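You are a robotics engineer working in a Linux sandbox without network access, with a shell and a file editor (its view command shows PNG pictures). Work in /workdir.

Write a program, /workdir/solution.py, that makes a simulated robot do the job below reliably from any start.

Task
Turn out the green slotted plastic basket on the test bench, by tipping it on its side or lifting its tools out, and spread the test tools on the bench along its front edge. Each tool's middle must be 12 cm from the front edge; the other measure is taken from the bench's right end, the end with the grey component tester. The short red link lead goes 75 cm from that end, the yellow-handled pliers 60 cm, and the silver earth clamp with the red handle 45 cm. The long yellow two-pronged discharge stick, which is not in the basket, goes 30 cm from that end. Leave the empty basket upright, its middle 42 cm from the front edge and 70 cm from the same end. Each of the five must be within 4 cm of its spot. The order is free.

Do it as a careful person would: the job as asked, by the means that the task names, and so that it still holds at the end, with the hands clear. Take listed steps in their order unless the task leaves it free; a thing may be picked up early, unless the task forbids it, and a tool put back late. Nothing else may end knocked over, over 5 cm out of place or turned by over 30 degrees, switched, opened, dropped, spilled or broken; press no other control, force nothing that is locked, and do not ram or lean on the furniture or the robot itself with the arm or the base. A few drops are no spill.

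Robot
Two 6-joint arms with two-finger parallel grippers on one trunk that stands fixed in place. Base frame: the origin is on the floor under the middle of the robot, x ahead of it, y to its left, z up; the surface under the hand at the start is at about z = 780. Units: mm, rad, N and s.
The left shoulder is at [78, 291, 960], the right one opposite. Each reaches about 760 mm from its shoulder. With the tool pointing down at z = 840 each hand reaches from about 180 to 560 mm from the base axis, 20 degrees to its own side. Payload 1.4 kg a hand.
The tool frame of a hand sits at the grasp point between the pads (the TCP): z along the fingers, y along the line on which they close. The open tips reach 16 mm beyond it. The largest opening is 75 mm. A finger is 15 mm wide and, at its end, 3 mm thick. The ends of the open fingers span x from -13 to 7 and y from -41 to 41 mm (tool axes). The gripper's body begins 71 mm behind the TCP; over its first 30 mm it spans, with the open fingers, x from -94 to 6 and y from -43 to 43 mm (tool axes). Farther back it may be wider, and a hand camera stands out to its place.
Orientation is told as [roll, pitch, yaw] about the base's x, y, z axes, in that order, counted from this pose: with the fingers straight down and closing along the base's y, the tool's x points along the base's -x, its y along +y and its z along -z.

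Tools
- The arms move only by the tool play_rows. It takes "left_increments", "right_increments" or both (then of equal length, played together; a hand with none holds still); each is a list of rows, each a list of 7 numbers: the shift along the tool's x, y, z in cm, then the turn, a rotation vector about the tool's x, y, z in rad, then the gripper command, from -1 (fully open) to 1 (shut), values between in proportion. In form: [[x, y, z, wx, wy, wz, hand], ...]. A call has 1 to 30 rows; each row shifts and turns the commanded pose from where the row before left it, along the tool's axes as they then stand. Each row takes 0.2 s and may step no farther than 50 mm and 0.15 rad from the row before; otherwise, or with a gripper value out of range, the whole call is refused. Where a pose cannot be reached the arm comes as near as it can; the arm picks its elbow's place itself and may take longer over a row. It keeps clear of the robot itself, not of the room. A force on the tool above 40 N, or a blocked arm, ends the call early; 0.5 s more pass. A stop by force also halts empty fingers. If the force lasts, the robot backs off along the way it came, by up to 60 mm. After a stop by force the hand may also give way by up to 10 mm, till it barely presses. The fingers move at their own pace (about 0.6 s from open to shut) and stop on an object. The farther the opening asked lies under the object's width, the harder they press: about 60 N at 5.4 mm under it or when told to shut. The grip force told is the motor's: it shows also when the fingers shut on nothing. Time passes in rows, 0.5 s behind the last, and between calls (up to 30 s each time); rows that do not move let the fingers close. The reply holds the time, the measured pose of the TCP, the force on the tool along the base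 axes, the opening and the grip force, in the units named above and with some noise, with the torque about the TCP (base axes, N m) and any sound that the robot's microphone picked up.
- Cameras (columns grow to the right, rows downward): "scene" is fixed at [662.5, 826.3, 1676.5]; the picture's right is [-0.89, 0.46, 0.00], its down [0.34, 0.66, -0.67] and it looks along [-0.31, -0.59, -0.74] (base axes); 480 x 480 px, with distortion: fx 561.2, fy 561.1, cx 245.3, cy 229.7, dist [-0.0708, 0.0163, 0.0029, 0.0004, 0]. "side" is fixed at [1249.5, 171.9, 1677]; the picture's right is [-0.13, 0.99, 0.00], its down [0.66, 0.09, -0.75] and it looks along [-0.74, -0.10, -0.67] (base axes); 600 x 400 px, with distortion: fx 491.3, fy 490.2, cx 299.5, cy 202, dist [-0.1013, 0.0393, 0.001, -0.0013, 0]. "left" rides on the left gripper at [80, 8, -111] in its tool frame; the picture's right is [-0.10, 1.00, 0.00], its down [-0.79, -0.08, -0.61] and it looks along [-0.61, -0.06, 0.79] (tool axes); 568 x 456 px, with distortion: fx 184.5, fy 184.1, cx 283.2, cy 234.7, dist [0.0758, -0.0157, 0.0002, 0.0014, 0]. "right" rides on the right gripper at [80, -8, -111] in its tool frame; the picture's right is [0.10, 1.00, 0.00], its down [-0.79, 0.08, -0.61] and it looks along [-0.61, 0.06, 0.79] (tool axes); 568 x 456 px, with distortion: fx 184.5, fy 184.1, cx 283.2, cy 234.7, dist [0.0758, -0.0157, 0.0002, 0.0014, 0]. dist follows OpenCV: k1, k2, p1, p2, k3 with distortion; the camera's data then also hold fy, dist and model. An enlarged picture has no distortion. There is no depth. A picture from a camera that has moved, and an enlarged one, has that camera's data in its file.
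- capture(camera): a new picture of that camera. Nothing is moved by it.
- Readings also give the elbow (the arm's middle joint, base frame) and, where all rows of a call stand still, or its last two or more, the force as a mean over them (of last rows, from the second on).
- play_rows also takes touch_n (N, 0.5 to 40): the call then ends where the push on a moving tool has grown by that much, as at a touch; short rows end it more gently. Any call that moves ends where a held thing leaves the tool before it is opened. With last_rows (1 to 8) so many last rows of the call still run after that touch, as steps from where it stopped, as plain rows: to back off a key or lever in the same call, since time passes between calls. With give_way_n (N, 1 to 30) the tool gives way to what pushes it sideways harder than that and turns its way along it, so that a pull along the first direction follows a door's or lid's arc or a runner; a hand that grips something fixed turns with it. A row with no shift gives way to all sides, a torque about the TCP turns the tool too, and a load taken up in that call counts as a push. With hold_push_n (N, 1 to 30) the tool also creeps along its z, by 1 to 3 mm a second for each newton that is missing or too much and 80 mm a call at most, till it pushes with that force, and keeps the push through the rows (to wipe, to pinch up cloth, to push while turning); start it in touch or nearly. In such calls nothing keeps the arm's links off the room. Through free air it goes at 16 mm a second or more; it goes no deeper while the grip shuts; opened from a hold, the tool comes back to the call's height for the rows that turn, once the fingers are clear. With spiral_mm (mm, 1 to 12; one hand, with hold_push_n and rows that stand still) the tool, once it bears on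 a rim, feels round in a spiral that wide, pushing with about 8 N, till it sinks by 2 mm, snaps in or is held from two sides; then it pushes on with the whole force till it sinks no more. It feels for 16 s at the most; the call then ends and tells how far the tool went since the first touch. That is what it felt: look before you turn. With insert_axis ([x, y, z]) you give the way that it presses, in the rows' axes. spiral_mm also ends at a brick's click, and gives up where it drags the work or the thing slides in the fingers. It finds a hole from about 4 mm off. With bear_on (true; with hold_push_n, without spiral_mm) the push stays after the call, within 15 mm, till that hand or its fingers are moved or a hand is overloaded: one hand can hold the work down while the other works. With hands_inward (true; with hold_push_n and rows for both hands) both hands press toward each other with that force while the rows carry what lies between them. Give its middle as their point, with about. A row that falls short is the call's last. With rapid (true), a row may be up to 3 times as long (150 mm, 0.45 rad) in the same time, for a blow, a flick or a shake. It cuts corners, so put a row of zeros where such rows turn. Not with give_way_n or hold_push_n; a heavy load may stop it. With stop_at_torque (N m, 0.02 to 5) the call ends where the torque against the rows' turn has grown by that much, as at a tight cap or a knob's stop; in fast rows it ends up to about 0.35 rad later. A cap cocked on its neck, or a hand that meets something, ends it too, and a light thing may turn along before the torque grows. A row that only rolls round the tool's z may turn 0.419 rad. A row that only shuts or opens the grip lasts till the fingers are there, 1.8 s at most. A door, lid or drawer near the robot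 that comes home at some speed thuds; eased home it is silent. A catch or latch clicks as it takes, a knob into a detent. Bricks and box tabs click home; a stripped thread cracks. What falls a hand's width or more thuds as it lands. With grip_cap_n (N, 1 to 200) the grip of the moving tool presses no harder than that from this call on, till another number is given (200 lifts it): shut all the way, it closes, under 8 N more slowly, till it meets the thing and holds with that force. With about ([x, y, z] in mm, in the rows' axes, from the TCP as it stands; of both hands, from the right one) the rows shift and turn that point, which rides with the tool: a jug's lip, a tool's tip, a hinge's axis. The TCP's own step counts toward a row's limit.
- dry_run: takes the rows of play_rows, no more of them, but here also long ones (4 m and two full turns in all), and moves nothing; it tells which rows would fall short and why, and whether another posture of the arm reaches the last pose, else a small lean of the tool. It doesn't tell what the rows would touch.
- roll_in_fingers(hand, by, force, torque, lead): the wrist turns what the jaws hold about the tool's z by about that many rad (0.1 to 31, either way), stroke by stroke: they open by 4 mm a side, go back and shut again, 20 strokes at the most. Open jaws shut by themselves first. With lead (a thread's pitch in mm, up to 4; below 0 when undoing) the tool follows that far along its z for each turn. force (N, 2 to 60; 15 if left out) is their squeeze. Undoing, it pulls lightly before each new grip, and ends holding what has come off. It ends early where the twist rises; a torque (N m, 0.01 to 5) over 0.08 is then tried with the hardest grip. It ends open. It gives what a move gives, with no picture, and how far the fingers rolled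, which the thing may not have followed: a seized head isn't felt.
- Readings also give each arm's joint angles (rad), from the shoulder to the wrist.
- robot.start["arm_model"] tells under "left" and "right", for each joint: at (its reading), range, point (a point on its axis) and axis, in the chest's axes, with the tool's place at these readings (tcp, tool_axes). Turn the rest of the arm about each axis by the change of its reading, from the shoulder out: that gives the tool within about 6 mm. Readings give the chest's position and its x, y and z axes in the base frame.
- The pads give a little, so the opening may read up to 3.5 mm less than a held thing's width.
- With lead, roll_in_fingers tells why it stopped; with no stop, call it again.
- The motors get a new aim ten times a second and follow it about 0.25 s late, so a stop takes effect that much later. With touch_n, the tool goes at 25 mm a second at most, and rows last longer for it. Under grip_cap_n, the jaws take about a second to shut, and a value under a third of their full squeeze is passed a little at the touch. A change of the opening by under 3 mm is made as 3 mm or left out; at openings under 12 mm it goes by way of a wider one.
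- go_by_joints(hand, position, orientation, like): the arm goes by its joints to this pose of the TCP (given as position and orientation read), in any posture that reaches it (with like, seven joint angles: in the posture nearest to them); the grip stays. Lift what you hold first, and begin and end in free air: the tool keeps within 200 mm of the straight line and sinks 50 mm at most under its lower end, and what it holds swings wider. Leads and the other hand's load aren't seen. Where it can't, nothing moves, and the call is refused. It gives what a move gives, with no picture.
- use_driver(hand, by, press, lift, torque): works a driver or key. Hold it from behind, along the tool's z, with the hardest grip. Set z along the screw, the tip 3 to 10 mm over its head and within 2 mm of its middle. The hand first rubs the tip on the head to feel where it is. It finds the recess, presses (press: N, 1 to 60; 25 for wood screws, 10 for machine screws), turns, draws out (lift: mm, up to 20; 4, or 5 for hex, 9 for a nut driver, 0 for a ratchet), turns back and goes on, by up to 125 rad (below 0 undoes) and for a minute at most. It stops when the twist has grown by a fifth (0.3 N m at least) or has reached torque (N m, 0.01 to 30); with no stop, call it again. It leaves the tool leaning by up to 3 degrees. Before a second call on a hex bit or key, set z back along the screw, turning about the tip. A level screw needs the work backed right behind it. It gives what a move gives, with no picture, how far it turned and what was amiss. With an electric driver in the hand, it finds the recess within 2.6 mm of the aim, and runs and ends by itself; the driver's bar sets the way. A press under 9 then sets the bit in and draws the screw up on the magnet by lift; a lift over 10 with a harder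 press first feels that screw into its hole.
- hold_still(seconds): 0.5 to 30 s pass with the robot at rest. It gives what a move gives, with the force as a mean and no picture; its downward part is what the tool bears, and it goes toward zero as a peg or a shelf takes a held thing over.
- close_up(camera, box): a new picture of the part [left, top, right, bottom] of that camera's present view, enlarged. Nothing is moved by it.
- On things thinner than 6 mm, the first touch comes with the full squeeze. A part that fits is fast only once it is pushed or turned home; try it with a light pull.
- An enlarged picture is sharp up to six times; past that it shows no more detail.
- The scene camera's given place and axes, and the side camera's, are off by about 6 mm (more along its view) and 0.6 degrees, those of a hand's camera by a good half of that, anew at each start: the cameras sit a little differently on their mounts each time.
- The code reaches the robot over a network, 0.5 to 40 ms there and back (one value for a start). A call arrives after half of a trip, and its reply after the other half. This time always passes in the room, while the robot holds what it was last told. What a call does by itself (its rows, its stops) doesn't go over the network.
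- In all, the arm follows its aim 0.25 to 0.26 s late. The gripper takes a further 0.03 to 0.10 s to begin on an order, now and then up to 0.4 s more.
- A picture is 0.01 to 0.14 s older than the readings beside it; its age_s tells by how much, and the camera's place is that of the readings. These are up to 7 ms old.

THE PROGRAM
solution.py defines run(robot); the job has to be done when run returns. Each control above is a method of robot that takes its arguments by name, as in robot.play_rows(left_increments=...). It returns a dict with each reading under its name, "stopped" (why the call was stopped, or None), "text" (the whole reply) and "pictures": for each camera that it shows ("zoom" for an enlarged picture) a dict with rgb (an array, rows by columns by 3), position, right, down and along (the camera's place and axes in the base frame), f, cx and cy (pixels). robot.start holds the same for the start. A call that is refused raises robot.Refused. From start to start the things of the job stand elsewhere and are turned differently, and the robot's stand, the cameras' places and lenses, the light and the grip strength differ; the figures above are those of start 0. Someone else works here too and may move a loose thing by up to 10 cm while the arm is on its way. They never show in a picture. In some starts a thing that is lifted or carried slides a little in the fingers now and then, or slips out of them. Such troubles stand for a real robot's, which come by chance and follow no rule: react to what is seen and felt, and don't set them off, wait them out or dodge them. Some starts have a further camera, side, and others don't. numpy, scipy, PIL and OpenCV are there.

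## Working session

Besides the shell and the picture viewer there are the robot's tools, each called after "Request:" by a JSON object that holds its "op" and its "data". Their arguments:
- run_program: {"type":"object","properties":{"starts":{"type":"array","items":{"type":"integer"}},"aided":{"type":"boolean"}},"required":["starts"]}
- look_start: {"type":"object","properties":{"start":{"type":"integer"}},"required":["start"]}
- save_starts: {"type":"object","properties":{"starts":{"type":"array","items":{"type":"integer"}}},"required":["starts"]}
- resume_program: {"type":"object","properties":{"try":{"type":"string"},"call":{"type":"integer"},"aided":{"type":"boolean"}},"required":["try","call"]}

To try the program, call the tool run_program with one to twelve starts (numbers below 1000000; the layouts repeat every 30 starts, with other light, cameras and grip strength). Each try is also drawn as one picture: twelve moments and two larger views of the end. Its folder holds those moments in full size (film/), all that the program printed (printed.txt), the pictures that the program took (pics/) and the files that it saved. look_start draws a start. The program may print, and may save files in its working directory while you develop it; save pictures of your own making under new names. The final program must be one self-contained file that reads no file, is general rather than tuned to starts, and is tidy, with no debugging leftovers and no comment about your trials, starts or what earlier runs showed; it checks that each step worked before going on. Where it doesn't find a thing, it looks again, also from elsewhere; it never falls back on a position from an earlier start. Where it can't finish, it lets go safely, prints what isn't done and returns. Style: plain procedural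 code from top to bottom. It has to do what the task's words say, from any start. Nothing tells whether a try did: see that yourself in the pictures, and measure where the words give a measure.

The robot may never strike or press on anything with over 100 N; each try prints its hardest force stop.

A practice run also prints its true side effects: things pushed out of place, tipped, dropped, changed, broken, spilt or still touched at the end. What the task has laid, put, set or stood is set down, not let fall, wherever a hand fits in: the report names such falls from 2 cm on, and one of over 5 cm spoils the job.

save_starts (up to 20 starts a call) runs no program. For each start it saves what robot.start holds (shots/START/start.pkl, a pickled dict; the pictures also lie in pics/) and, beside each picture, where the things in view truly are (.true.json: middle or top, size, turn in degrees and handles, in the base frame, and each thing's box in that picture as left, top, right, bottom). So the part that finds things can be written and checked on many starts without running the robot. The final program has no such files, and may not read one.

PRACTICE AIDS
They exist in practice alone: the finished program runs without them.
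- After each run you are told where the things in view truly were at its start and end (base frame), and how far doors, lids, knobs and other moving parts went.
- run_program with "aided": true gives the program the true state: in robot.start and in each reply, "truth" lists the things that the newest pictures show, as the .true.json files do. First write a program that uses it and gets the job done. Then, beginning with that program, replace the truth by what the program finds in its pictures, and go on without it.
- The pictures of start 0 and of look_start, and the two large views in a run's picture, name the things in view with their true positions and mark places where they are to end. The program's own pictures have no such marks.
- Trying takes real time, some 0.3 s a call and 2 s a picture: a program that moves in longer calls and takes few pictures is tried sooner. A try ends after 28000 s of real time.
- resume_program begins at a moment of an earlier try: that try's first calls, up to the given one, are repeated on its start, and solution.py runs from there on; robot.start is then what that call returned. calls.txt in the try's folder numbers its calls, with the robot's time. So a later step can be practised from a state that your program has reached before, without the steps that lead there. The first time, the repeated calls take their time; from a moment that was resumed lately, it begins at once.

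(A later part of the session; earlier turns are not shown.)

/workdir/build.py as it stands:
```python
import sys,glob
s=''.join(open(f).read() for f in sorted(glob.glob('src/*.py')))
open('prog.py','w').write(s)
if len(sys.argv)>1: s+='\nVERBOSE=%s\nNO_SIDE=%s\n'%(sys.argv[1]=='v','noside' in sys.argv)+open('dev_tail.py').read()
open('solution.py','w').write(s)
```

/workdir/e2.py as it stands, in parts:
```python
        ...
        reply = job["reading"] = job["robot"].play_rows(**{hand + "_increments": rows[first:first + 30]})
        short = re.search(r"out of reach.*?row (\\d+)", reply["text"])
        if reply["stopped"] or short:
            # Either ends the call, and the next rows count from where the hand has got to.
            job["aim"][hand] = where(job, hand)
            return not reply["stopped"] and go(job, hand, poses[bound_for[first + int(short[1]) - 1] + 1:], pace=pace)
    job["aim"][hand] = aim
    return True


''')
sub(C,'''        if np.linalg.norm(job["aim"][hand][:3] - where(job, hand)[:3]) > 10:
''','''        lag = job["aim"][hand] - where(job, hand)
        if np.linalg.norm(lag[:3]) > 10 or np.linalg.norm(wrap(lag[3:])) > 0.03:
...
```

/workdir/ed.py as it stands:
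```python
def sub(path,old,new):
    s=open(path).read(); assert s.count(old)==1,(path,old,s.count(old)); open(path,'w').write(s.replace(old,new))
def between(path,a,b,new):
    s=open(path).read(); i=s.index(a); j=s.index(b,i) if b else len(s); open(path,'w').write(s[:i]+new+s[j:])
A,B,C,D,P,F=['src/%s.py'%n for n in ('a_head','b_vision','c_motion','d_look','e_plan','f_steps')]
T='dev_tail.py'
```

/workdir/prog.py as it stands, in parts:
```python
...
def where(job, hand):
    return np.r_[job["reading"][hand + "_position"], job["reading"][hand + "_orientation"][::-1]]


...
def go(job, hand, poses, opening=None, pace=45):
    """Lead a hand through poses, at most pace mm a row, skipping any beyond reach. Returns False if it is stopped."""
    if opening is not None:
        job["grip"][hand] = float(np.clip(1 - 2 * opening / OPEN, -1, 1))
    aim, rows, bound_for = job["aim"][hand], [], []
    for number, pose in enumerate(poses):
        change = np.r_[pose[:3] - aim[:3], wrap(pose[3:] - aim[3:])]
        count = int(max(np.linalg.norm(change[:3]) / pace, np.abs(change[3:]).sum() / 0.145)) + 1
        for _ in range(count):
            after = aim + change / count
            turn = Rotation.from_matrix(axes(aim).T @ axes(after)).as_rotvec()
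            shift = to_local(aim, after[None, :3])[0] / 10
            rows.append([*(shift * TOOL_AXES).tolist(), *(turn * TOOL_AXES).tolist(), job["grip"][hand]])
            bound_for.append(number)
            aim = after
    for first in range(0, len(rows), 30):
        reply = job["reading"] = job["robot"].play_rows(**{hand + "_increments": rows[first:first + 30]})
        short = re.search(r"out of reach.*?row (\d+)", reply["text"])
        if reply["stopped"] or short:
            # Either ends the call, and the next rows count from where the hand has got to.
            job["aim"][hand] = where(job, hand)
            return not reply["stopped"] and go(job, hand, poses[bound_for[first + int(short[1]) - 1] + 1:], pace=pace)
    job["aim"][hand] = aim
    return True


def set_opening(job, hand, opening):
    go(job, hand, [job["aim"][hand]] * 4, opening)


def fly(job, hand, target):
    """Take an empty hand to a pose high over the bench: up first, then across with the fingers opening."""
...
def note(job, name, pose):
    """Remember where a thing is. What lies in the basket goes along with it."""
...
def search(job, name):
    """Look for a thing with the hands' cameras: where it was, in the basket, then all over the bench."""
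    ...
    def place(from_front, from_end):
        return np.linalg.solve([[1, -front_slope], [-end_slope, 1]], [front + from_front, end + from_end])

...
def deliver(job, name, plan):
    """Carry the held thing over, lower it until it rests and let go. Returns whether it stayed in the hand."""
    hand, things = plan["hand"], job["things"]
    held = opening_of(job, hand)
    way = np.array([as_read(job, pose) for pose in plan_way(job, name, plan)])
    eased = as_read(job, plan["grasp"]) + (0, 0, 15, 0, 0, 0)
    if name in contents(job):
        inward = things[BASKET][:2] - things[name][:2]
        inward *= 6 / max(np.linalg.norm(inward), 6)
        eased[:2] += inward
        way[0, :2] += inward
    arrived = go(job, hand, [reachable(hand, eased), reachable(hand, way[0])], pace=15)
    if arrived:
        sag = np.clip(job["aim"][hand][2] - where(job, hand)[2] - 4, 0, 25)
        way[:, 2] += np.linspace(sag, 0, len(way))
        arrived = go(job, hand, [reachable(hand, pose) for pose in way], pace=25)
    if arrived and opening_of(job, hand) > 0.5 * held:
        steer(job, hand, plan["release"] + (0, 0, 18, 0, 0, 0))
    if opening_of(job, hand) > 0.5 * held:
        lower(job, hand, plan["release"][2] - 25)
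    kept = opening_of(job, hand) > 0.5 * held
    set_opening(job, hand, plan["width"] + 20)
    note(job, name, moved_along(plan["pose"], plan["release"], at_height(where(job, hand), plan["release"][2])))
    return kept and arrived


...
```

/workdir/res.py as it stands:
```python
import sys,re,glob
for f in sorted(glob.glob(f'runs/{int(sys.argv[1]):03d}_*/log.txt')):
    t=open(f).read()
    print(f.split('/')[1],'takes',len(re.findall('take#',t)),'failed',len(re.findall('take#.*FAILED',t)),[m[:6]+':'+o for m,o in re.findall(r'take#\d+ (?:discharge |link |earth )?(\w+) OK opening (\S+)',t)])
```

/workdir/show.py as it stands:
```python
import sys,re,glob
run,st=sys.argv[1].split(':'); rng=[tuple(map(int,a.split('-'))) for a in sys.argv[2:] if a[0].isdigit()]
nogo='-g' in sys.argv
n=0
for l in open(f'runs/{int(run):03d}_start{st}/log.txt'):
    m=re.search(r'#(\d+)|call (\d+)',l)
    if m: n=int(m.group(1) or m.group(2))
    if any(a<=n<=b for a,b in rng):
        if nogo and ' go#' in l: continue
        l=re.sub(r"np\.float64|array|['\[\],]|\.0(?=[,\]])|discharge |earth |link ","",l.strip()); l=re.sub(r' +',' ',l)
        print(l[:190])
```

```bash
cd /workdir && python3 - <<'E'
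from ed import *
sub(C,"""            bound_for.append(number)
""","""            bound_for.append((number, after))
""")
between(C,"""        short = re.search(""","""    job["aim"][hand] = aim
    return True""",'''        short = re.search(r"out of reach.*?row (\\d+)", reply["text"])
        if reply["stopped"] or short:
            job["aim"][hand] = where(job, hand)
        if reply["stopped"]:
            return False
        if short:
            # This ends the call too, and the next rows count from as near as the arm got.
            number, asked = bound_for[first + int(short[1]) - 1]
            if "short by 0.0 mm" in reply["text"]:
                job["aim"][hand][:3] = asked[:3]
            return go(job, hand, poses[number + 1:], pace=pace)
''')
sub(C,'''def set_opening(job, hand, opening):
    go(job, hand, [job["aim"][hand]] * 4, opening)
''','''def set_opening(job, hand, opening):
    """Open or shut the fingers in place. A stop halts them, and then they are told once more."""
    if not go(job, hand, [job["aim"][hand]] * 4, opening):
        go(job, hand, [job["aim"][hand]] * 4, opening)
''')
sub(F,'''    set_opening(job, hand, plan["width"] + 20)
    note(''','''    go(job, hand, [job["aim"][hand] + (0, 0, 2, 0, 0, 0)])
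    set_opening(job, hand, plan["width"] + 20)
    note(''')
E
python3 build.py v && python3 -m pyflakes prog.py; awk 'length>120' prog.py | wc -l
```

```text
0
python3.13: No module named pyflakes
```

```bash
cd /workdir && python3 - <<'E'
from ed import *
sub(F,'''    go(job, hand, [job["aim"][hand] + (0, 0, 2, 0, 0, 0)])
''','')
E
python3 build.py v && sed -n '/^def go/,/^def fly/p' solution.py
```

```text
def go(job, hand, poses, opening=None, pace=45):
    """Lead a hand through poses, at most pace mm a row, skipping any beyond reach. Returns False if it is stopped."""
    if opening is not None:
        job["grip"][hand] = float(np.clip(1 - 2 * opening / OPEN, -1, 1))
    aim, rows, bound_for = job["aim"][hand], [], []
    for number, pose in enumerate(poses):
        change = np.r_[pose[:3] - aim[:3], wrap(pose[3:] - aim[3:])]
        count = int(max(np.linalg.norm(change[:3]) / pace, np.abs(change[3:]).sum() / 0.145)) + 1
        for _ in range(count):
            after = aim + change / count
            turn = Rotation.from_matrix(axes(aim).T @ axes(after)).as_rotvec()
            shift = to_local(aim, after[None, :3])[0] / 10
            rows.append([*(shift * TOOL_AXES).tolist(), *(turn * TOOL_AXES).tolist(), job["grip"][hand]])
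            bound_for.append((number, after))
            aim = after
    for first in range(0, len(rows), 30):
        reply = job["reading"] = job["robot"].play_rows(**{hand + "_increments": rows[first:first + 30]})
        short = re.search(r"out of reach.*?row (\d+)", reply["text"])
        if reply["stopped"] or short:
            job["aim"][hand] = where(job, hand)
        if reply["stopped"]:
            return False
        if short:
            # This ends the call too, and the next rows count from as near as the arm got.
            number, asked = bound_for[first + int(short[1]) - 1]
            if "short by 0.0 mm" in reply["text"]:
                job["aim"][hand][:3] = asked[:3]
            return go(job, hand, poses[number + 1:], pace=pace)
    job["aim"][hand] = aim
    return True


def set_opening(job, hand, opening):
    """Open or shut the fingers in place. A stop halts them, and then they are told once more."""
    if not go(job, hand, [job["aim"][hand]] * 4, opening):
        go(job, hand, [job["aim"][hand]] * 4, opening)


def fly(job, hand, target):
```

Request:
{"op": "run_program", "data": {"starts": [61,62,63,64,65,67,70,71,74,75,78,79]}}

```text
start 61: the program ran to its end; ended at 301 s after 172 calls; force stops 0; side effects: none; picture: runs/015_start61/film.png
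truly, at the start (base frame, mm): link lead middle [553.0, 266.0, 814.0], turned -2.0 degrees; test bench front strip top [380.0, 60.0, 780.0], turned -90.0 degrees; pliers middle [562.0, 264.0, 791.0], turned -90.0 degrees; earth clamp middle [510.0, 265.0, 794.0], turned -90.0 degrees; discharge stick middle [509.0, 39.0, 792.0], turned 175.0 degrees; mesh basket middle [550.0, 265.0, 810.0], turned -90.0 degrees; test bench top [670.0, 0.0, 780.0], turned -90.0 degrees; earth clamp jaw middle [510.0, 265.0, 809.0], turned to -0.0 degrees (shut 0.0, open 17.0); fuse middle [635.0, -35.0, 787.0], turned -98.0 degrees; fuse middle [640.0, 45.0, 787.0], turned -80.0 degrees; relay middle [650.0, -135.0, 791.0], turned -90.0 degrees
truly, at the end (base frame, mm): link lead middle [373.0, 259.0, 788.0], turned 0.0 degrees; test bench front strip top [380.0, 60.0, 780.0], turned -90.0 degrees; pliers middle [374.0, 112.0, 788.0], turned 174.0 degrees; earth clamp middle [372.0, -36.0, 791.0], turned -179.0 degrees; discharge stick middle [376.0, -190.0, 792.0], turned 178.0 degrees; mesh basket middle [678.0, 210.0, 810.0], turned -59.0 degrees; test bench top [670.0, 0.0, 780.0], turned -90.0 degrees; terminal block middle [340.0, 650.0, 792.0], turned -65.0 degrees; test probe middle [355.0, 824.0, 787.0], turned -85.0 degrees; test probe middle [415.0, 824.0, 787.0], turned -85.0 degrees
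truly, parts that move: earth clamp jaw turns from 0 (shut) to 17 (open) degrees: -0 at the start, -0 to -0 on the way, -0 at the end
Done: the discharge stick lies 12 mm from its spot.
Done: the link lead lies 2 mm from its spot.
Done: the earth clamp lies 8 mm from its spot.
Done: the pliers lies 6 mm from its spot.
Done: the basket lies 7 mm from its spot.

start 62: the program ran to its end; ended at 295 s after 174 calls; force stops 0; side effects: none; picture: runs/015_start62/film.png
truly, at the start (base frame, mm): link lead middle [503.0, 221.0, 814.0], turned -2.0 degrees; test bench front strip top [330.0, 10.0, 780.0], turned -90.0 degrees; pliers middle [512.0, 219.0, 791.0], turned -90.0 degrees; earth clamp middle [460.0, 220.0, 794.0], turned -90.0 degrees; discharge stick middle [479.0, 12.0, 792.0], turned -60.0 degrees; mesh basket middle [500.0, 220.0, 810.0], turned -90.0 degrees; test bench top [620.0, -50.0, 780.0], turned -90.0 degrees; earth clamp jaw middle [460.0, 220.0, 809.0], turned to -0.0 degrees (shut 0.0, open 17.0); fuse middle [585.0, -80.0, 787.0], turned -98.0 degrees; fuse middle [590.0, 0.0, 787.0], turned -80.0 degrees; relay middle [600.0, -180.0, 791.0], turned -90.0 degrees; terminal block middle [290.0, 600.0, 792.0], turned -65.0 degrees; bridge rectifier middle [660.0, -120.0, 790.0], turned -80.0 degrees; transistor module middle [670.0, -20.0, 794.0], turned -90.0 degrees
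truly, at the end (base frame, mm): link lead middle [318.0, 217.0, 788.0], turned -6.0 degrees; test bench front strip top [330.0, 10.0, 780.0], turned -90.0 degrees; pliers middle [323.0, 70.0, 788.0], turned 169.0 degrees; earth clamp middle [332.0, -92.0, 791.0], turned 175.0 degrees; discharge stick middle [342.0, -243.0, 792.0], turned 3.0 degrees; mesh basket middle [621.0, 164.0, 810.0], turned -95.0 degrees; test bench top [620.0, -50.0, 780.0], turned -90.0 degrees; terminal block middle [290.0, 600.0, 792.0], turned -65.0 degrees; test probe middle [305.0, 774.0, 787.0], turned -85.0 degrees; test probe middle [365.0, 774.0, 787.0], turned -85.0 degrees; scope probe middle [468.0, 694.0, 787.0], turned -82.0 degrees
truly, parts that move: earth clamp jaw turns from 0 (shut) to 17 (open) degrees: -0 at the start, -0 to -0 on the way, -0 at the end
Done: the discharge stick lies 15 mm from its spot.
Done: the link lead lies 9 mm from its spot.
Done: the earth clamp lies 9 mm from its spot.
Done: the pliers lies 8 mm from its spot.
Done: the basket lies 7 mm from its spot.

start 63: the program ran to its end; ended at 321 s after 176 calls; force stops 0; side effects: none; picture: runs/015_start63/film.png
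truly, at the start (base frame, mm): link lead middle [484.0, 151.0, 814.0], turned -2.0 degrees; test bench front strip top [280.0, 60.0, 780.0], turned -90.0 degrees; pliers middle [493.0, 149.0, 791.0], turned -90.0 degrees; earth clamp middle [441.0, 150.0, 794.0], turned -90.0 degrees; discharge stick middle [417.0, -87.0, 792.0], turned -102.0 degrees; mesh basket middle [481.0, 150.0, 810.0], turned -90.0 degrees; test bench top [570.0, 0.0, 780.0], turned -90.0 degrees; earth clamp jaw middle [441.0, 150.0, 809.0], turned to -0.0 degrees (shut 0.0, open 17.0); fuse middle [571.0, -70.0, 787.0], turned -80.0 degrees; fuse middle [566.0, -150.0, 787.0], turned -98.0 degrees; relay middle [581.0, -250.0, 791.0], turned -90.0 degrees; terminal block middle [240.0, 650.0, 792.0], turned -65.0 degrees
truly, at the end (base frame, mm): link lead middle [273.0, 255.0, 788.0], turned -124.0 degrees; test bench front strip top [280.0, 60.0, 780.0], turned -90.0 degrees; pliers middle [282.0, 108.0, 788.0], turned 141.0 degrees; earth clamp middle [276.0, -37.0, 791.0], turned -3.0 degrees; discharge stick middle [273.0, -196.0, 792.0], turned -177.0 degrees; mesh basket middle [582.0, 197.0, 810.0], turned 86.0 degrees; test bench top [570.0, 0.0, 780.0], turned -90.0 degrees; terminal block middle [240.0, 650.0, 792.0], turned -65.0 degrees; test probe middle [255.0, 824.0, 787.0], turned -85.0 degrees; test probe middle [315.0, 824.0, 787.0], turned -85.0 degrees; scope probe middle [418.0, 744.0, 787.0], turned -82.0 degrees
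truly, parts that move: earth clamp jaw turns from 0 (shut) to 17 (open) degrees: -0 at the start, -0 to -0 on the way, -0 at the end
Done: the discharge stick lies 6 mm from its spot.
Done: the link lead lies 4 mm from its spot.
Done: the earth clamp lies 11 mm from its spot.
Done: the pliers lies 10 mm from its spot.
Done: the basket lies 12 mm from its spot.

start 64: the program ran to its end; ended at 400 s after 224 calls; force stops 0; side effects: none; picture: runs/015_start64/film.png
truly, at the start (base frame, mm): link lead middle [503.0, 225.0, 814.0], turned -2.0 degrees; test bench front strip top [330.0, 10.0, 780.0], turned -90.0 degrees; pliers middle [512.0, 223.0, 791.0], turned -90.0 degrees; earth clamp middle [460.0, 224.0, 794.0], turned -90.0 degrees; discharge stick middle [496.0, -85.0, 792.0], turned -73.0 degrees; mesh basket middle [500.0, 224.0, 810.0], turned -90.0 degrees; test bench top [620.0, -50.0, 780.0], turned -90.0 degrees; earth clamp jaw middle [460.0, 224.0, 809.0], turned to -0.0 degrees (shut 0.0, open 17.0); fuse middle [585.0, -76.0, 787.0], turned -98.0 degrees; terminal block middle [290.0, 600.0, 792.0], turned -65.0 degrees; fuse middle [590.0, 4.0, 787.0], turned -80.0 degrees; relay middle [600.0, -176.0, 791.0], turned -90.0 degrees
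truly, at the end (base frame, mm): link lead middle [316.0, 196.0, 788.0], turned -17.0 degrees; test bench front strip top [330.0, 10.0, 780.0], turned -90.0 degrees; pliers middle [316.0, 45.0, 788.0], turned -6.0 degrees; earth clamp middle [316.0, -106.0, 791.0], turned 180.0 degrees; discharge stick middle [317.0, -260.0, 792.0], turned 1.0 degrees; mesh basket middle [619.0, 152.0, 810.0], turned -91.0 degrees; test bench top [620.0, -50.0, 780.0], turned -90.0 degrees; terminal block middle [290.0, 600.0, 792.0], turned -65.0 degrees; test probe middle [305.0, 774.0, 787.0], turned -85.0 degrees; test probe middle [365.0, 774.0, 787.0], turned -85.0 degrees; scope probe middle [468.0, 694.0, 787.0], turned -82.0 degrees
truly, parts that move: earth clamp jaw turns from 0 (shut) to 17 (open) degrees: -0 at the start, -0 to -0 on the way, -0 at the end
   !! call 93 stopped in row 4 (left hand): the held thing left the tool; the commanded pose is now the measured one ['stopped in row 4 (left hand): the held thing left t
  deliver#94 pliers FAILED
   !! call 115 stopped in row 4 (left hand): the held thing left the tool; the commanded pose is now the measured one ['stopped in row 4 (left hand): the held thing left 
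  deliver#116 pliers FAILED
Done: the discharge stick lies 11 mm from its spot.
Done: the link lead lies 6 mm from its spot.
Done: the earth clamp lies 3 mm from its spot.
Done: the pliers lies 2 mm from its spot.
Done: the basket lies 11 mm from its spot.

start 65: the program ran to its end; ended at 313 s after 172 calls; force stops 0; side effects: none; picture: runs/015_start65/film.png
truly, at the start (base frame, mm): link lead middle [453.0, 129.0, 814.0], turned -2.0 degrees; test bench front strip top [280.0, 60.0, 780.0], turned -90.0 degrees; pliers middle [462.0, 127.0, 791.0], turned -90.0 degrees; earth clamp middle [410.0, 128.0, 794.0], turned -90.0 degrees; discharge stick middle [417.0, -213.0, 792.0], turned -93.0 degrees; mesh basket middle [450.0, 128.0, 810.0], turned -90.0 degrees; test bench top [570.0, 0.0, 780.0], turned -90.0 degrees; earth clamp jaw middle [410.0, 128.0, 809.0], turned to -0.0 degrees (shut 0.0, open 17.0); fuse middle [540.0, -92.0, 787.0], turned -80.0 degrees; fuse middle [535.0, -172.0, 787.0], turned -98.0 degrees; relay middle [550.0, -272.0, 791.0], turned -90.0 degrees; transistor module middle [620.0, -112.0, 794.0], turned -90.0 degrees; bridge rectifier middle [610.0, -212.0, 790.0], turned -80.0 degrees
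truly, at the end (base frame, mm): link lead middle [270.0, 242.0, 788.0], turned -122.0 degrees; test bench front strip top [280.0, 60.0, 780.0], turned -90.0 degrees; pliers middle [275.0, 96.0, 788.0], turned -5.0 degrees; earth clamp middle [270.0, -43.0, 791.0], turned 1.0 degrees; discharge stick middle [290.0, -201.0, 792.0], turned 26.0 degrees; mesh basket middle [575.0, 206.0, 810.0], turned 90.0 degrees; test bench top [570.0, 0.0, 780.0], turned -90.0 degrees; terminal block middle [240.0, 650.0, 792.0], turned -65.0 degrees; test probe middle [255.0, 824.0, 787.0], turned -85.0 degrees; test probe middle [315.0, 824.0, 787.0], turned -85.0 degrees
truly, parts that move: earth clamp jaw turns from 0 (shut) to 17 (open) degrees: -0 at the start, -0 to 0.2 on the way, -0 at the end; component tester test button slides from 0 (shut) to 4 (open) mm: -0 at the start, -0 to -0 on the way, -0 at the end
Done: the discharge stick lies 15 mm from its spot.
Done: the link lead lies 12 mm from its spot.
Done: the earth clamp lies 1 mm from its spot.
Done: the pliers lies 10 mm from its spot.
Done: the basket lies 5 mm from its spot.

start 67: the program ran to its end; ended at 438 s after 225 calls; force stops 0; side effects: none; picture: runs/015_start67/film.png
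truly, at the start (base frame, mm): link lead middle [503.0, 222.0, 814.0], turned -2.0 degrees; test bench front strip top [330.0, 10.0, 780.0], turned -90.0 degrees; pliers middle [512.0, 220.0, 791.0], turned -90.0 degrees; earth clamp middle [460.0, 221.0, 794.0], turned -90.0 degrees; discharge stick middle [440.0, -83.0, 792.0], turned -146.0 degrees; mesh basket middle [500.0, 221.0, 810.0], turned -90.0 degrees; test bench top [620.0, -50.0, 780.0], turned -90.0 degrees; earth clamp jaw middle [460.0, 221.0, 809.0], turned to -0.0 degrees (shut 0.0, open 17.0); fuse middle [585.0, -79.0, 787.0], turned -98.0 degrees; fuse middle [590.0, 1.0, 787.0], turned -80.0 degrees; terminal block middle [290.0, 600.0, 792.0], turned -65.0 degrees; relay middle [600.0, -179.0, 791.0], turned -90.0 degrees; bridge rectifier middle [660.0, -119.0, 790.0], turned -80.0 degrees; transistor module middle [670.0, -19.0, 794.0], turned -90.0 degrees
truly, at the end (base frame, mm): link lead middle [316.0, 209.0, 788.0], turned -1.0 degrees; test bench front strip top [330.0, 10.0, 780.0], turned -90.0 degrees; pliers middle [328.0, 41.0, 788.0], turned 21.0 degrees; earth clamp middle [325.0, -97.0, 791.0], turned -179.0 degrees; discharge stick middle [307.0, -247.0, 792.0], turned -178.0 degrees; mesh basket middle [623.0, 151.0, 810.0], turned -90.0 degrees; test bench top [620.0, -50.0, 780.0], turned -90.0 degrees; terminal block middle [290.0, 600.0, 792.0], turned -65.0 degrees; test probe middle [305.0, 774.0, 787.0], turned -85.0 degrees; test probe middle [365.0, 774.0, 787.0], turned -85.0 degrees; scope probe middle [468.0, 694.0, 787.0], turned -82.0 degrees
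truly, parts that move: earth clamp jaw turns from 0 (shut) to 17 (open) degrees: -0 at the start, -0 to -0 on the way, -0 at the end
   !! call 89 stopped in row 8 (left hand): the held thing left the tool; the commanded pose is now the measured one ['stopped in row 8 (left hand): the held thing left t
  deliver#90 pliers FAILED
Done: the discharge stick lies 7 mm from its spot.
Done: the link lead lies 8 mm from its spot.
Done: the earth clamp lies 5 mm from its spot.
Done: the pliers lies 13 mm from its spot.
Done: the basket lies 6 mm from its spot.

start 70: the program ran to its end; ended at 320 s after 176 calls; force stops 0; side effects: none; picture: runs/015_start70/film.png
truly, at the start (base frame, mm): link lead middle [524.0, 151.0, 814.0], turned -2.0 degrees; test bench front strip top [380.0, 60.0, 780.0], turned -90.0 degrees; pliers middle [533.0, 149.0, 791.0], turned -90.0 degrees; earth clamp middle [481.0, 150.0, 794.0], turned -90.0 degrees; discharge stick middle [535.0, -131.0, 792.0], turned -73.0 degrees; mesh basket middle [521.0, 150.0, 810.0], turned -90.0 degrees; test bench top [670.0, 0.0, 780.0], turned -90.0 degrees; earth clamp jaw middle [481.0, 150.0, 809.0], turned to -0.0 degrees (shut 0.0, open 17.0); fuse middle [611.0, -70.0, 787.0], turned -80.0 degrees; fuse middle [606.0, -150.0, 787.0], turned -98.0 degrees
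truly, at the end (base frame, mm): link lead middle [374.0, 261.0, 788.0], turned 12.0 degrees; test bench front strip top [380.0, 60.0, 780.0], turned -90.0 degrees; pliers middle [376.0, 115.0, 788.0], turned 40.0 degrees; earth clamp middle [381.0, -35.0, 791.0], turned -180.0 degrees; discharge stick middle [384.0, -190.0, 792.0], turned -2.0 degrees; mesh basket middle [685.0, 206.0, 810.0], turned -60.0 degrees; test bench top [670.0, 0.0, 780.0], turned -90.0 degrees; terminal block middle [340.0, 650.0, 792.0], turned -65.0 degrees; test probe middle [355.0, 824.0, 787.0], turned -85.0 degrees; test probe middle [415.0, 824.0, 787.0], turned -85.0 degrees
truly, parts that move: earth clamp jaw turns from 0 (shut) to 17 (open) degrees: -0 at the start, -0 to -0 on the way, -0 at the end
   !! call 167 None ["left hand out of reach, approached as far as the arm can: row 1 (row 1: the arm can't take that pose from this posture; short by 0.0 mm and 0.052 ra
Done: the discharge stick lies 7 mm from its spot.
Done: the link lead lies 1 mm from its spot.
Done: the earth clamp lies 13 mm from its spot.
Done: the pliers lies 11 mm from its spot.
Done: the basket lies 12 mm from its spot.

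start 71: the program ran to its end; ended at 385 s after 220 calls; force stops 0; side effects: none; picture: runs/015_start71/film.png
truly, at the start (base frame, mm): link lead middle [503.0, 279.0, 814.0], turned -2.0 degrees; test bench front strip top [330.0, 60.0, 780.0], turned -90.0 degrees; pliers middle [512.0, 277.0, 791.0], turned -90.0 degrees; earth clamp middle [460.0, 278.0, 794.0], turned -90.0 degrees; discharge stick middle [659.0, 251.0, 792.0], turned 53.0 degrees; mesh basket middle [500.0, 278.0, 810.0], turned -90.0 degrees; test bench top [620.0, 0.0, 780.0], turned -90.0 degrees; earth clamp jaw middle [460.0, 278.0, 809.0], turned to -0.0 degrees (shut 0.0, open 17.0); fuse middle [585.0, -22.0, 787.0], turned -98.0 degrees; terminal block middle [290.0, 650.0, 792.0], turned -65.0 degrees; fuse middle [590.0, 58.0, 787.0], turned -80.0 degrees; relay middle [600.0, -122.0, 791.0], turned -90.0 degrees; bridge rectifier middle [660.0, -62.0, 790.0], turned -80.0 degrees
truly, at the end (base frame, mm): link lead middle [320.0, 257.0, 788.0], turned 3.0 degrees; test bench front strip top [330.0, 60.0, 780.0], turned -90.0 degrees; pliers middle [330.0, 108.0, 788.0], turned 7.0 degrees; earth clamp middle [329.0, -41.0, 791.0], turned -177.0 degrees; discharge stick middle [326.0, -197.0, 792.0], turned -60.0 degrees; mesh basket middle [625.0, 204.0, 810.0], turned 93.0 degrees; test bench top [620.0, 0.0, 780.0], turned -90.0 degrees; terminal block middle [290.0, 650.0, 792.0], turned -65.0 degrees; test probe middle [305.0, 824.0, 787.0], turned -85.0 degrees; test probe middle [365.0, 824.0, 787.0], turned -85.0 degrees; scope probe middle [468.0, 744.0, 787.0], turned -82.0 degrees
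truly, parts that move: earth clamp jaw turns from 0 (shut) to 17 (open) degrees: -0 at the start, -0 to -0 on the way, -0 at the end
   !! call 89 stopped in row 8 (left hand): the held thing left the tool; the commanded pose is now the measured one ['stopped in row 8 (left hand): the held thing left t
  deliver#90 pliers FAILED
   !! call 112 stopped in row 6 (left hand): the held thing left the tool; the commanded pose is now the measured one ['stopped in row 6 (left hand): the held thing left 
  deliver#113 pliers FAILED
Done: the discharge stick lies 6 mm from its spot.
Done: the link lead lies 3 mm from its spot.
Done: the earth clamp lies 11 mm from its spot.
Done: the pliers lies 12 mm from its spot.
Done: the basket lies 3 mm from its spot.

start 74: the program ran to its end; ended at 337 s after 188 calls; force stops 0; side effects: none; picture: runs/015_start74/film.png
truly, at the start (base frame, mm): link lead middle [546.0, 151.0, 814.0], turned -2.0 degrees; test bench front strip top [330.0, 60.0, 780.0], turned -90.0 degrees; pliers middle [555.0, 149.0, 791.0], turned -90.0 degrees; earth clamp middle [503.0, 150.0, 794.0], turned -90.0 degrees; discharge stick middle [591.0, -184.0, 792.0], turned -91.0 degrees; mesh basket middle [543.0, 150.0, 810.0], turned -90.0 degrees; test bench top [620.0, 0.0, 780.0], turned -90.0 degrees; earth clamp jaw middle [503.0, 150.0, 809.0], turned to -0.0 degrees (shut 0.0, open 17.0); fuse middle [633.0, -70.0, 787.0], turned -80.0 degrees; fuse middle [628.0, -150.0, 787.0], turned -98.0 degrees
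truly, at the end (base frame, mm): link lead middle [319.0, 257.0, 788.0], turned -49.0 degrees; test bench front strip top [330.0, 60.0, 780.0], turned -90.0 degrees; pliers middle [322.0, 96.0, 788.0], turned 172.0 degrees; earth clamp middle [317.0, -59.0, 791.0], turned 179.0 degrees; discharge stick middle [321.0, -196.0, 792.0], turned -1.0 degrees; mesh basket middle [618.0, 197.0, 810.0], turned -91.0 degrees; test bench top [620.0, 0.0, 780.0], turned -90.0 degrees; terminal block middle [290.0, 650.0, 792.0], turned -65.0 degrees; test probe middle [304.0, 824.0, 787.0], turned -85.0 degrees; test probe middle [364.0, 824.0, 787.0], turned -85.0 degrees; scope probe middle [468.0, 745.0, 787.0], turned -82.0 degrees
truly, parts that move: earth clamp jaw turns from 0 (shut) to 17 (open) degrees: -0 at the start, -0 to -0 on the way, -0 at the end; component tester test button slides from 0 (shut) to 4 (open) mm: -0 at the start, -0 to -0 on the way, -0 at the end
  take#18 discharge stick FAILED opening 60.9 at (579 -196 853 | -89 0 6) wanted (584 -197 799 | 270 0 6)
Done: the discharge stick lies 9 mm from its spot.
Done: the link lead lies 12 mm from its spot.
Done: the earth clamp lies 10 mm from its spot.
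Done: the pliers lies 6 mm from its spot.
Done: the basket lies 2 mm from its spot.

start 75: the program ran to its end; ended at 359 s after 203 calls; force stops 0; side effects: none; picture: runs/015_start75/film.png
truly, at the start (base frame, mm): link lead middle [555.0, 151.0, 814.0], turned -2.0 degrees; test bench front strip top [330.0, 60.0, 780.0], turned -90.0 degrees; pliers middle [564.0, 149.0, 791.0], turned -90.0 degrees; earth clamp middle [512.0, 150.0, 794.0], turned -90.0 degrees; discharge stick middle [503.0, -48.0, 792.0], turned 162.0 degrees; mesh basket middle [552.0, 150.0, 810.0], turned -90.0 degrees; test bench top [620.0, 0.0, 780.0], turned -90.0 degrees; earth clamp jaw middle [512.0, 150.0, 809.0], turned to -0.0 degrees (shut 0.0, open 17.0); fuse middle [642.0, -70.0, 787.0], turned -80.0 degrees; fuse middle [637.0, -150.0, 787.0], turned -98.0 degrees
truly, at the end (base frame, mm): link lead middle [322.0, 250.0, 788.0], turned -45.0 degrees; test bench front strip top [330.0, 60.0, 780.0], turned -90.0 degrees; pliers middle [324.0, 100.0, 788.0], turned -11.0 degrees; earth clamp middle [325.0, -52.0, 791.0], turned 180.0 degrees; discharge stick middle [319.0, -194.0, 792.0], turned -179.0 degrees; mesh basket middle [618.0, 203.0, 810.0], turned -91.0 degrees; test bench top [620.0, 0.0, 780.0], turned -90.0 degrees; terminal block middle [290.0, 650.0, 792.0], turned -65.0 degrees; test probe middle [305.0, 824.0, 787.0], turned -85.0 degrees; test probe middle [365.0, 824.0, 787.0], turned -85.0 degrees; scope probe middle [468.0, 744.0, 787.0], turned -82.0 degrees
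truly, parts that move: earth clamp jaw turns from 0 (shut) to 17 (open) degrees: -0 at the start, -0 to -0 on the way, -0 at the end
   !! call 93 stopped in row 6 (left hand): the held thing left the tool; the commanded pose is now the measured one ['stopped in row 6 (left hand): the held thing left t
  deliver#94 pliers FAILED
Done: the discharge stick lies 4 mm from its spot.
Done: the link lead lies 6 mm from its spot.
Done: the earth clamp lies 7 mm from its spot.
Done: the pliers lies 3 mm from its spot.
Done: the basket lies 4 mm from its spot.

start 78: the program ran to its end; ended at 348 s after 202 calls; force stops 0; side effects: none; picture: runs/015_start78/film.png
truly, at the start (base frame, mm): link lead middle [503.0, 234.0, 814.0], turned -2.0 degrees; test bench front strip top [330.0, 10.0, 780.0], turned -90.0 degrees; pliers middle [512.0, 232.0, 791.0], turned -90.0 degrees; earth clamp middle [460.0, 233.0, 794.0], turned -90.0 degrees; discharge stick middle [468.0, 3.0, 792.0], turned -85.0 degrees; mesh basket middle [500.0, 233.0, 810.0], turned -90.0 degrees; test bench top [620.0, -50.0, 780.0], turned -90.0 degrees; earth clamp jaw middle [460.0, 233.0, 809.0], turned to -0.0 degrees (shut 0.0, open 17.0); fuse middle [585.0, -67.0, 787.0], turned -98.0 degrees; fuse middle [590.0, 13.0, 787.0], turned -80.0 degrees; relay middle [600.0, -167.0, 791.0], turned -90.0 degrees; terminal block middle [290.0, 600.0, 792.0], turned -65.0 degrees; bridge rectifier middle [660.0, -107.0, 790.0], turned -80.0 degrees; transistor module middle [670.0, -7.0, 794.0], turned -90.0 degrees
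truly, at the end (base frame, mm): link lead middle [319.0, 208.0, 788.0], turned 2.0 degrees; test bench front strip top [330.0, 10.0, 780.0], turned -90.0 degrees; pliers middle [322.0, 60.0, 788.0], turned 176.0 degrees; earth clamp middle [331.0, -90.0, 791.0], turned -178.0 degrees; discharge stick middle [322.0, -249.0, 792.0], turned -177.0 degrees; mesh basket middle [627.0, 154.0, 810.0], turned -88.0 degrees; test bench top [620.0, -50.0, 780.0], turned -90.0 degrees; terminal block middle [290.0, 600.0, 792.0], turned -65.0 degrees; test probe middle [305.0, 774.0, 787.0], turned -85.0 degrees; test probe middle [365.0, 774.0, 787.0], turned -85.0 degrees; scope probe middle [468.0, 694.0, 787.0], turned -82.0 degrees
truly, parts that move: earth clamp jaw turns from 0 (shut) to 17 (open) degrees: -0 at the start, -0 to -0 on the way, -0 at the end
Done: the discharge stick lies 8 mm from its spot.
Done: the link lead lies 5 mm from its spot.
Done: the earth clamp lies 14 mm from its spot.
Done: the pliers lies 8 mm from its spot.
Done: the basket lies 10 mm from its spot.

start 79: the program ran to its end; ended at 363 s after 210 calls; force stops 0; side effects: none; picture: runs/015_start79/film.png
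truly, at the start (base frame, mm): link lead middle [484.0, 151.0, 814.0], turned -2.0 degrees; test bench front strip top [330.0, 60.0, 780.0], turned -90.0 degrees; pliers middle [493.0, 149.0, 791.0], turned -90.0 degrees; earth clamp middle [441.0, 150.0, 794.0], turned -90.0 degrees; discharge stick middle [459.0, -129.0, 792.0], turned -113.0 degrees; mesh basket middle [481.0, 150.0, 810.0], turned -90.0 degrees; test bench top [620.0, 0.0, 780.0], turned -90.0 degrees; earth clamp jaw middle [441.0, 150.0, 809.0], turned to -0.0 degrees (shut 0.0, open 17.0); fuse middle [571.0, -70.0, 787.0], turned -80.0 degrees; fuse middle [566.0, -150.0, 787.0], turned -98.0 degrees; relay middle [581.0, -250.0, 791.0], turned -90.0 degrees; transistor module middle [651.0, -90.0, 794.0], turned -90.0 degrees; bridge rectifier middle [641.0, -190.0, 790.0], turned -80.0 degrees
truly, at the end (base frame, mm): link lead middle [324.0, 257.0, 788.0], turned 2.0 degrees; test bench front strip top [330.0, 60.0, 780.0], turned -90.0 degrees; pliers middle [325.0, 101.0, 788.0], turned 0.0 degrees; earth clamp middle [328.0, -42.0, 791.0], turned 2.0 degrees; discharge stick middle [318.0, -203.0, 792.0], turned -175.0 degrees; mesh basket middle [626.0, 204.0, 810.0], turned -89.0 degrees; test bench top [620.0, 0.0, 780.0], turned -90.0 degrees; terminal block middle [290.0, 650.0, 792.0], turned -65.0 degrees; test probe middle [305.0, 824.0, 787.0], turned -85.0 degrees; test probe middle [365.0, 824.0, 787.0], turned -85.0 degrees; scope probe middle [468.0, 744.0, 787.0], turned -82.0 degrees
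truly, parts that move: earth clamp jaw turns from 0 (shut) to 17 (open) degrees: -0 at the start, -0 to -0 on the way, -0 at the end
Done: the discharge stick lies 7 mm from its spot.
Done: the link lead lies 3 mm from its spot.
Done: the earth clamp lies 8 mm from its spot.
Done: the pliers lies 5 mm from its spot.
Done: the basket lies 3 mm from its spot.
```

```bash
cd /workdir && python3 res.py 15; for s in 64 67 71 75; do echo == $s; grep -E "plan pliers|take#.*pliers|deliver#.*pliers|!! call|way z" runs/015_start$s/log.txt | grep -B3 -A1 "!! call" | sed "s/[][',]//g" | cut -c1-200; done
```

```text
015_start61 takes 5 failed 0 ['stick:23.5', 'lead:15.1', 'pliers:13.3', 'clamp:23.3', 'basket:2.4']
015_start62 takes 5 failed 0 ['stick:23.6', 'lead:15.5', 'pliers:13.1', 'clamp:23.6', 'basket:2.3']
015_start63 takes 5 failed 0 ['stick:23.4', 'lead:15.2', 'pliers:13.0', 'clamp:23.8', 'basket:2.4']
015_start64 takes 7 failed 0 ['stick:23.4', 'lead:15.2', 'pliers:13.3', 'pliers:13.3', 'pliers:13.3', 'clamp:23.8', 'basket:2.3']
015_start65 takes 5 failed 0 ['stick:23.3', 'lead:15.4', 'pliers:13.2', 'clamp:23.5', 'basket:2.4']
015_start67 takes 7 failed 0 ['stick:23.4', 'lead:15.6', 'pliers:13.2', 'pliers:13.2', 'pliers:13.5', 'clamp:23.4', 'basket:2.4']
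015_start70 takes 5 failed 0 ['stick:23.5', 'lead:15.4', 'pliers:13.2', 'clamp:23.8', 'basket:2.4']
015_start71 takes 7 failed 0 ['stick:23.5', 'lead:15.4', 'pliers:13.2', 'pliers:13.2', 'pliers:13.3', 'clamp:23.6', 'basket:2.4']
015_start74 takes 6 failed 1 ['stick:23.9', 'lead:15.3', 'pliers:13.0', 'clamp:23.3', 'basket:2.3']
015_start75 takes 6 failed 0 ['stick:23.4', 'lead:15.4', 'pliers:13.3', 'pliers:12.9', 'clamp:23.4', 'basket:2.4']
015_start78 takes 6 failed 0 ['stick:23.3', 'lead:15.2', 'pliers:13.3', 'clamp:23.7', 'basket:2.2', 'basket:2.2']
015_start79 takes 6 failed 0 ['stick:23.5', 'lead:15.6', 'pliers:13.2', 'clamp:23.5', 'basket:2.4', 'pliers:48.5']
== 64
  plan pliers (left grasp (501 247 800 | 450 -9 0) open np.float64(30.0) cost 4.5 total 4.5 thing (312 43 788 | 180 0 0) release (339 55 797 | 360 -9 0)) 1.2s
  take#91 pliers OK opening 13.3 at (502 247 800 | 91 -10 -2) wanted (501 247 799 | 451 -10 -2)
  way z 890 889 889 889 889 889 889 889 889 889 888 888 888 888 888 888 888 888 888 887 887 877 867 827 827 827 827 827 0.7s
   !! call 93 stopped in row 4 (left hand): the held thing left the tool; the commanded pose is now the measured one stopped in row 4 (left hand): the held thing left the tool; the commanded pose is n
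  deliver#94 pliers FAILED
--
  plan pliers (left grasp (530 249 813 | 252 -9 0) open np.float64(38.0) cost 3.7 total 3.7 thing (312 43 788 | 0 0 0) release (285 71 796 | 0 6 0)) 1.1s
  take#113 pliers OK opening 13.3 at (528 247 802 | -107 -7 2) wanted (528 246 793 | 253 -7 2)
  way z 891 892 892 892 892 892 892 892 893 893 893 893 893 883 883 883 884 874 854 824 824 824 824 824 825 825 825 825 825 825 825 825 0.8s
   !! call 115 stopped in row 4 (left hand): the held thing left the tool; the commanded pose is now the measured one stopped in row 4 (left hand): the held thing left the tool; the commanded pose is 
  deliver#116 pliers FAILED
== 67
  plan pliers (left grasp (498 247 800 | 450 -9 0) open np.float64(30.0) cost 4.4 total 4.4 thing (318 54 788 | 180 0 0) release (345 66 797 | 360 -9 0)) 1.2s
  take#88 pliers OK opening 13.2 at (499 246 800 | 90 -6 -1) wanted (499 247 796 | 450 -7 -1)
  way z 890 889 889 889 889 889 889 889 889 888 888 888 888 888 888 888 888 888 887 887 887 877 877 867 827 827 827 0.7s
   !! call 89 stopped in row 8 (left hand): the held thing left the tool; the commanded pose is now the measured one stopped in row 8 (left hand): the held thing left the tool; the commanded pose is n
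  deliver#90 pliers FAILED
== 71
  plan pliers (left grasp (499 298 800 | 446 -9 0) open np.float64(30.0) cost 4.4 total 4.4 thing (322 104 788 | 180 0 0) release (348 116 797 | 360 -9 0)) 1.3s
  take#88 pliers OK opening 13.2 at (497 299 800 | 87 -10 -2) wanted (496 299 803 | 447 -10 -1)
  way z 890 889 889 889 889 889 889 889 889 888 888 888 888 888 888 888 888 887 887 887 877 867 827 827 827 827 0.5s
   !! call 89 stopped in row 8 (left hand): the held thing left the tool; the commanded pose is now the measured one stopped in row 8 (left hand): the held thing left the tool; the commanded pose is n
  deliver#90 pliers FAILED
--
  plan pliers (left grasp (526 295 801 | 255 0 6) open np.float64(38.0) cost 3.9 total 3.9 thing (322 104 788 | 0 0 0) release (294 132 798 | 0 0 0)) 1.1s
  take#111 pliers OK opening 13.2 at (523 298 804 | -104 1 8) wanted (525 297 806 | 256 1 8)
  way z 891 891 890 890 890 890 890 890 890 890 890 890 889 889 889 889 879 879 869 829 829 829 828 828 828 828 828 828 828 828 828 0.7s
   !! call 112 stopped in row 6 (left hand): the held thing left the tool; the commanded pose is now the measured one stopped in row 6 (left hand): the held thing left the tool; the commanded pose is 
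  deliver#113 pliers FAILED
== 75
  plan pliers (left grasp (553 174 800 | 451 -9 0) open np.float64(30.0) cost 4.6 total 4.6 thing (318 102 788 | 180 0 0) release (344 114 797 | 360 -9 0)) 0.8s
  take#92 pliers OK opening 13.3 at (554 172 800 | 91 -9 1) wanted (553 171 805 | 450 -9 1)
  way z 890 889 889 889 889 889 889 889 889 889 888 888 888 888 888 888 888 888 888 887 877 847 827 827 827 827 827 827 0.8s
   !! call 93 stopped in row 6 (left hand): the held thing left the tool; the commanded pose is now the measured one stopped in row 6 (left hand): the held thing left the tool; the commanded pose is n
  deliver#94 pliers FAILED
```

```bash
cd /workdir && python3 show.py 15:64 78-118 | head -90; python3 show.py 15:70 164-172
```

```text
find#78 basket near ((501 220 780 | -90 0 0) (-0.02 0.04 0.81)) true None
find#78 clamp near ((460 221 794 | 271 0 0) 0.88 0) true None
find#78 pliers near ((513 220 791 | 270 0 0) 0.88 0) true None
plan pliers (left grasp (501 247 800 | 450 -9 0) open (30.0) cost 4.5 total 4.5 thing (312 43 788 | 180 0 0) release (339 55 797 | 360 -9 0)) 1.2s
go#79 left (500 234 875 | 90 -9 -3) lag 2.1 -0. 4.8 F 4.4 -1.4 2.2 open 30.4
go#80 left (498 236 853 | 91 -10 -3) lag 1.4 -1.8 7.5 F -4.1 1.3 1.6 open 30.4
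find#81 pliers near ((513 220 791 | 270 0 0) 0.85 0) true None
go#82 left (500 239 837 | 91 -10 -2) lag 1.6 -2.8 5.8 F -5.9 1 1.1 open 16.4
go#83 left (502 243 828 | 91 -10 -2) lag 2.8 -1.6 6.3 F -1 -0.6 0.8 open 16.4
go#84 left (500 244 826 | 91 -10 -2) lag 2.6 -0.4 6.3 F 0.1 0.3 1.4 open 30.4
go#85 left (500 244 813 | 91 -10 -2) lag 1.9 -1.5 6.7 F -0.1 -1.3 1 open 30.4
go#86 left (502 246 803 | 91 -10 -2) lag 2.6 -1.5 6.8 F -1.4 -0.3 2.1 open 30.4
go#87 left (502 246 800 | 90 -10 -2) lag 3.2 -1.8 8.9 F 2.3 -1.8 2.4 open 30.4
go#88 left (502 246 800 | 91 -10 -2) lag 3.3 -1.6 13.4 F 1.6 -0.2 4.8 open 30.4
go#89 left (502 246 800 | 91 -10 -2) lag 3.2 -1.6 18. F 1.7 0.1 6.9 open 30.4
go#90 left (503 246 800 | 91 -10 -2) lag 3.4 -1.5 8.1 F 0 -0.6 3.2 open 30.4
lower#90 to 785 touched True (503 246 800 | 91 -10 -2)
go#91 left (502 247 800 | 91 -10 -2) lag 3.2 -1.3 8.1 F 0.3 -0.1 2.1 open 13.3
take#91 pliers OK opening 13.3 at (502 247 800 | 91 -10 -2) wanted (501 247 799 | 451 -10 -2)
way z 890 889 889 889 889 889 889 889 889 889 888 888 888 888 888 888 888 888 888 887 887 877 867 827 827 827 827 827 0.7s
go#92 left (490 248 873 | 90 -10 1) lag -5.5 0.9 -16.2 F -1.1 -0.1 -4.6 open 13.3
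!! call 93 stopped in row 4 (left hand): the held thing left the tool; the commanded pose is now the measured one stopped in row 4 (left hand): the held thing left the tool; the commanded po
go#93 left (493 230 895 | 84 -10 -1) lag 0. 0. 0. F -1.3 -0.2 -0.5 open 0.0
go#94 left (493 230 896 | 84 -10 -1) lag -0.2 0.2 0.5 F -3.2 1 -0.7 open 33.9
deliver#94 pliers FAILED
go#95 left (492 230 917 | 84 -10 -1) lag -1.3 0.2 -3.1 F -1.7 -0.5 -1.7 open 33.9
go#96 left (130 564 988 | 75 0 0) lag 0.1 4.4 -2.4 F 2.8 5.8 2.8 open 74.9
find#98 basket full ((498 220 780 | 89 0 0) (0. 0. 0.)) true None
find#98 stick full ((299 -267 791 | 0 0 0) 0.77 0) true None
find#99 stick zoom ((303 -267 791 | 1 0 0) 0.91 0) true None
find#99 lead full ((307 197 788 | 343 0 0) 0.74 0) true None
find#100 lead zoom ((309 197 788 | 342 0 0) 0.88 0) true None
survey #100 t=164 basket stick lead clutter 594 {stick: 12 lead: 6 clamp: 9999 pliers: 9999 basket: 140}
plan pliers (left grasp (529 226 801 | 263 0 6) open (30.0) cost 7.1 total 7.1 thing (312 43 788 | 0 0 0) release (284 71 801 | 0 0 0)) 1.4s
go#101 left (497 221 924 | -96 -0 0) lag -0.3 0.5 4.5 F -5.5 2 -1.4 open 74.9
find#102 basket near ((502 221 780 | 90 0 0) (-0.02 0.04 -1.14)) true None
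find#102 clamp near ((461 222 794 | 271 0 0) 0.75 0) true None
find#102 pliers near ((494 231 812 | 252 -14 0) 0.72 0) true None
plan pliers (left grasp (530 249 813 | 252 -9 0) open (38.0) cost 3.7 total 3.7 thing (312 43 788 | 0 0 0) release (285 71 796 | 0 6 0)) 1.1s
go#103 left (532 258 894 | -108 -6 3) lag 1.4 0.5 8.3 F 5.6 -0.6 2.2 open 37.8
go#104 left (530 256 865 | -108 -7 1) lag 1.5 1.4 7.4 F 3.4 -0.6 1.5 open 37.8
find#105 pliers near ((493 227 791 | 253 0 0) 0.62 0) true None
go#106 left (529 252 833 | -108 -7 2) lag 2.6 2.8 8. F -1.2 0.3 2.2 open 19.9
go#107 left (528 249 822 | -107 -7 2) lag 2.2 2.1 7.6 F 1.4 0.3 1.9 open 19.9
go#108 left (526 249 817 | -107 -7 1) lag 0.1 1.8 5. F -4.2 1.3 -0.3 open 37.8
go#109 left (531 246 811 | -107 -7 2) lag 3. -0. 8.9 F -0.3 1.3 3.4 open 37.8
go#110 left (528 247 802 | -107 -7 2) lag 3.2 0.1 13.4 F 1.6 -0.4 5 open 37.8
go#111 left (528 247 801 | -107 -7 2) lag 3.2 0.1 18. F 0.7 -0.7 5.9 open 37.8
go#112 left (528 247 802 | -107 -7 2) lag 3.1 0.4 8.1 F 2.2 -0.2 2.3 open 37.8
lower#112 to 779 touched True (528 247 802 | -107 -7 2)
go#113 left (528 247 802 | -107 -7 2) lag 3.1 0.4 8.1 F 1.4 -0.2 2.8 open 13.3
take#113 pliers OK opening 13.3 at (528 247 802 | -107 -7 2) wanted (528 246 793 | 253 -7 2)
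way z 891 892 892 892 892 892 892 892 893 893 893 893 893 883 883 883 884 874 854 824 824 824 824 824 825 825 825 825 825 825 825 825 0.8s
go#114 left (530 245 878 | -107 -7 -0) lag -3.3 2.7 -14.8 F -2.1 0.6 -4.7 open 13.3
!! call 115 stopped in row 4 (left hand): the held thing left the tool; the commanded pose is now the measured one stopped in row 4 (left hand): the held thing left the tool; the commanded p
go#115 left (513 224 899 | -99 -6 1) lag 0. 0. 0. F -1.9 0.6 -0.2 open 0.0
go#116 left (512 225 899 | -99 -6 1) lag -0.2 0.3 0.1 F -1.6 0.1 -0.1 open 33.9
deliver#116 pliers FAILED
go#117 left (512 225 920 | -99 -6 1) lag -0.4 0.9 0.3 F -3.5 1.4 -1.8 open 33.9
go#118 left (131 561 989 | 74 0 -0) lag 1.3 1. -0.8 F 1.2 3.2 1.2 open 74.9
go#164 left (640 288 827 | 32 -29 -3) lag 14.7 0.7 11.7 F 10.3 0.1 3.3 open 2.4
go#165 left (641 288 826 | 32 -29 -3) lag 16.4 1.1 15.8 F 12.4 -0.7 4.8 open 2.4
go#166 left (639 289 827 | 32 -29 -2) lag 14.1 1.6 7.4 F -5.1 0.5 -0.1 open 2.4
lower#166 to 802 touched True (639 289 827 | 32 -29 -2)
!! call 167 None "left hand out of reach approached as far as the arm can: row 1 (row 1: the arm cant take that pose from this posture; short by 0.0 mm and 0.052 rad)"
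go#168 left (628 289 827 | 30 -26 -1) lag 3.5 1.8 6.8 F -9.6 1 -0.6 open 26.2
go#168 left (628 289 827 | 30 -26 -1) lag 3.5 1.8 6.8 F -9.6 1 -0.6 open 26.2
deliver#168 basket OK
go#169 left (620 286 912 | 31 -29 -2) lag 0.8 2.8 -8.4 F -10 1.7 -4 open 26.2
go#170 left (132 564 993 | 74 -0 1) lag 2.1 4.3 2.7 F 0.9 3.9 1.9 open 75.1
find#172 basket full ((686 202 780 | -60 0 0) (0. 0. 0.)) true None
find#172 stick full ((379 -193 791 | -2 0 0) 0.79 0) true None
```

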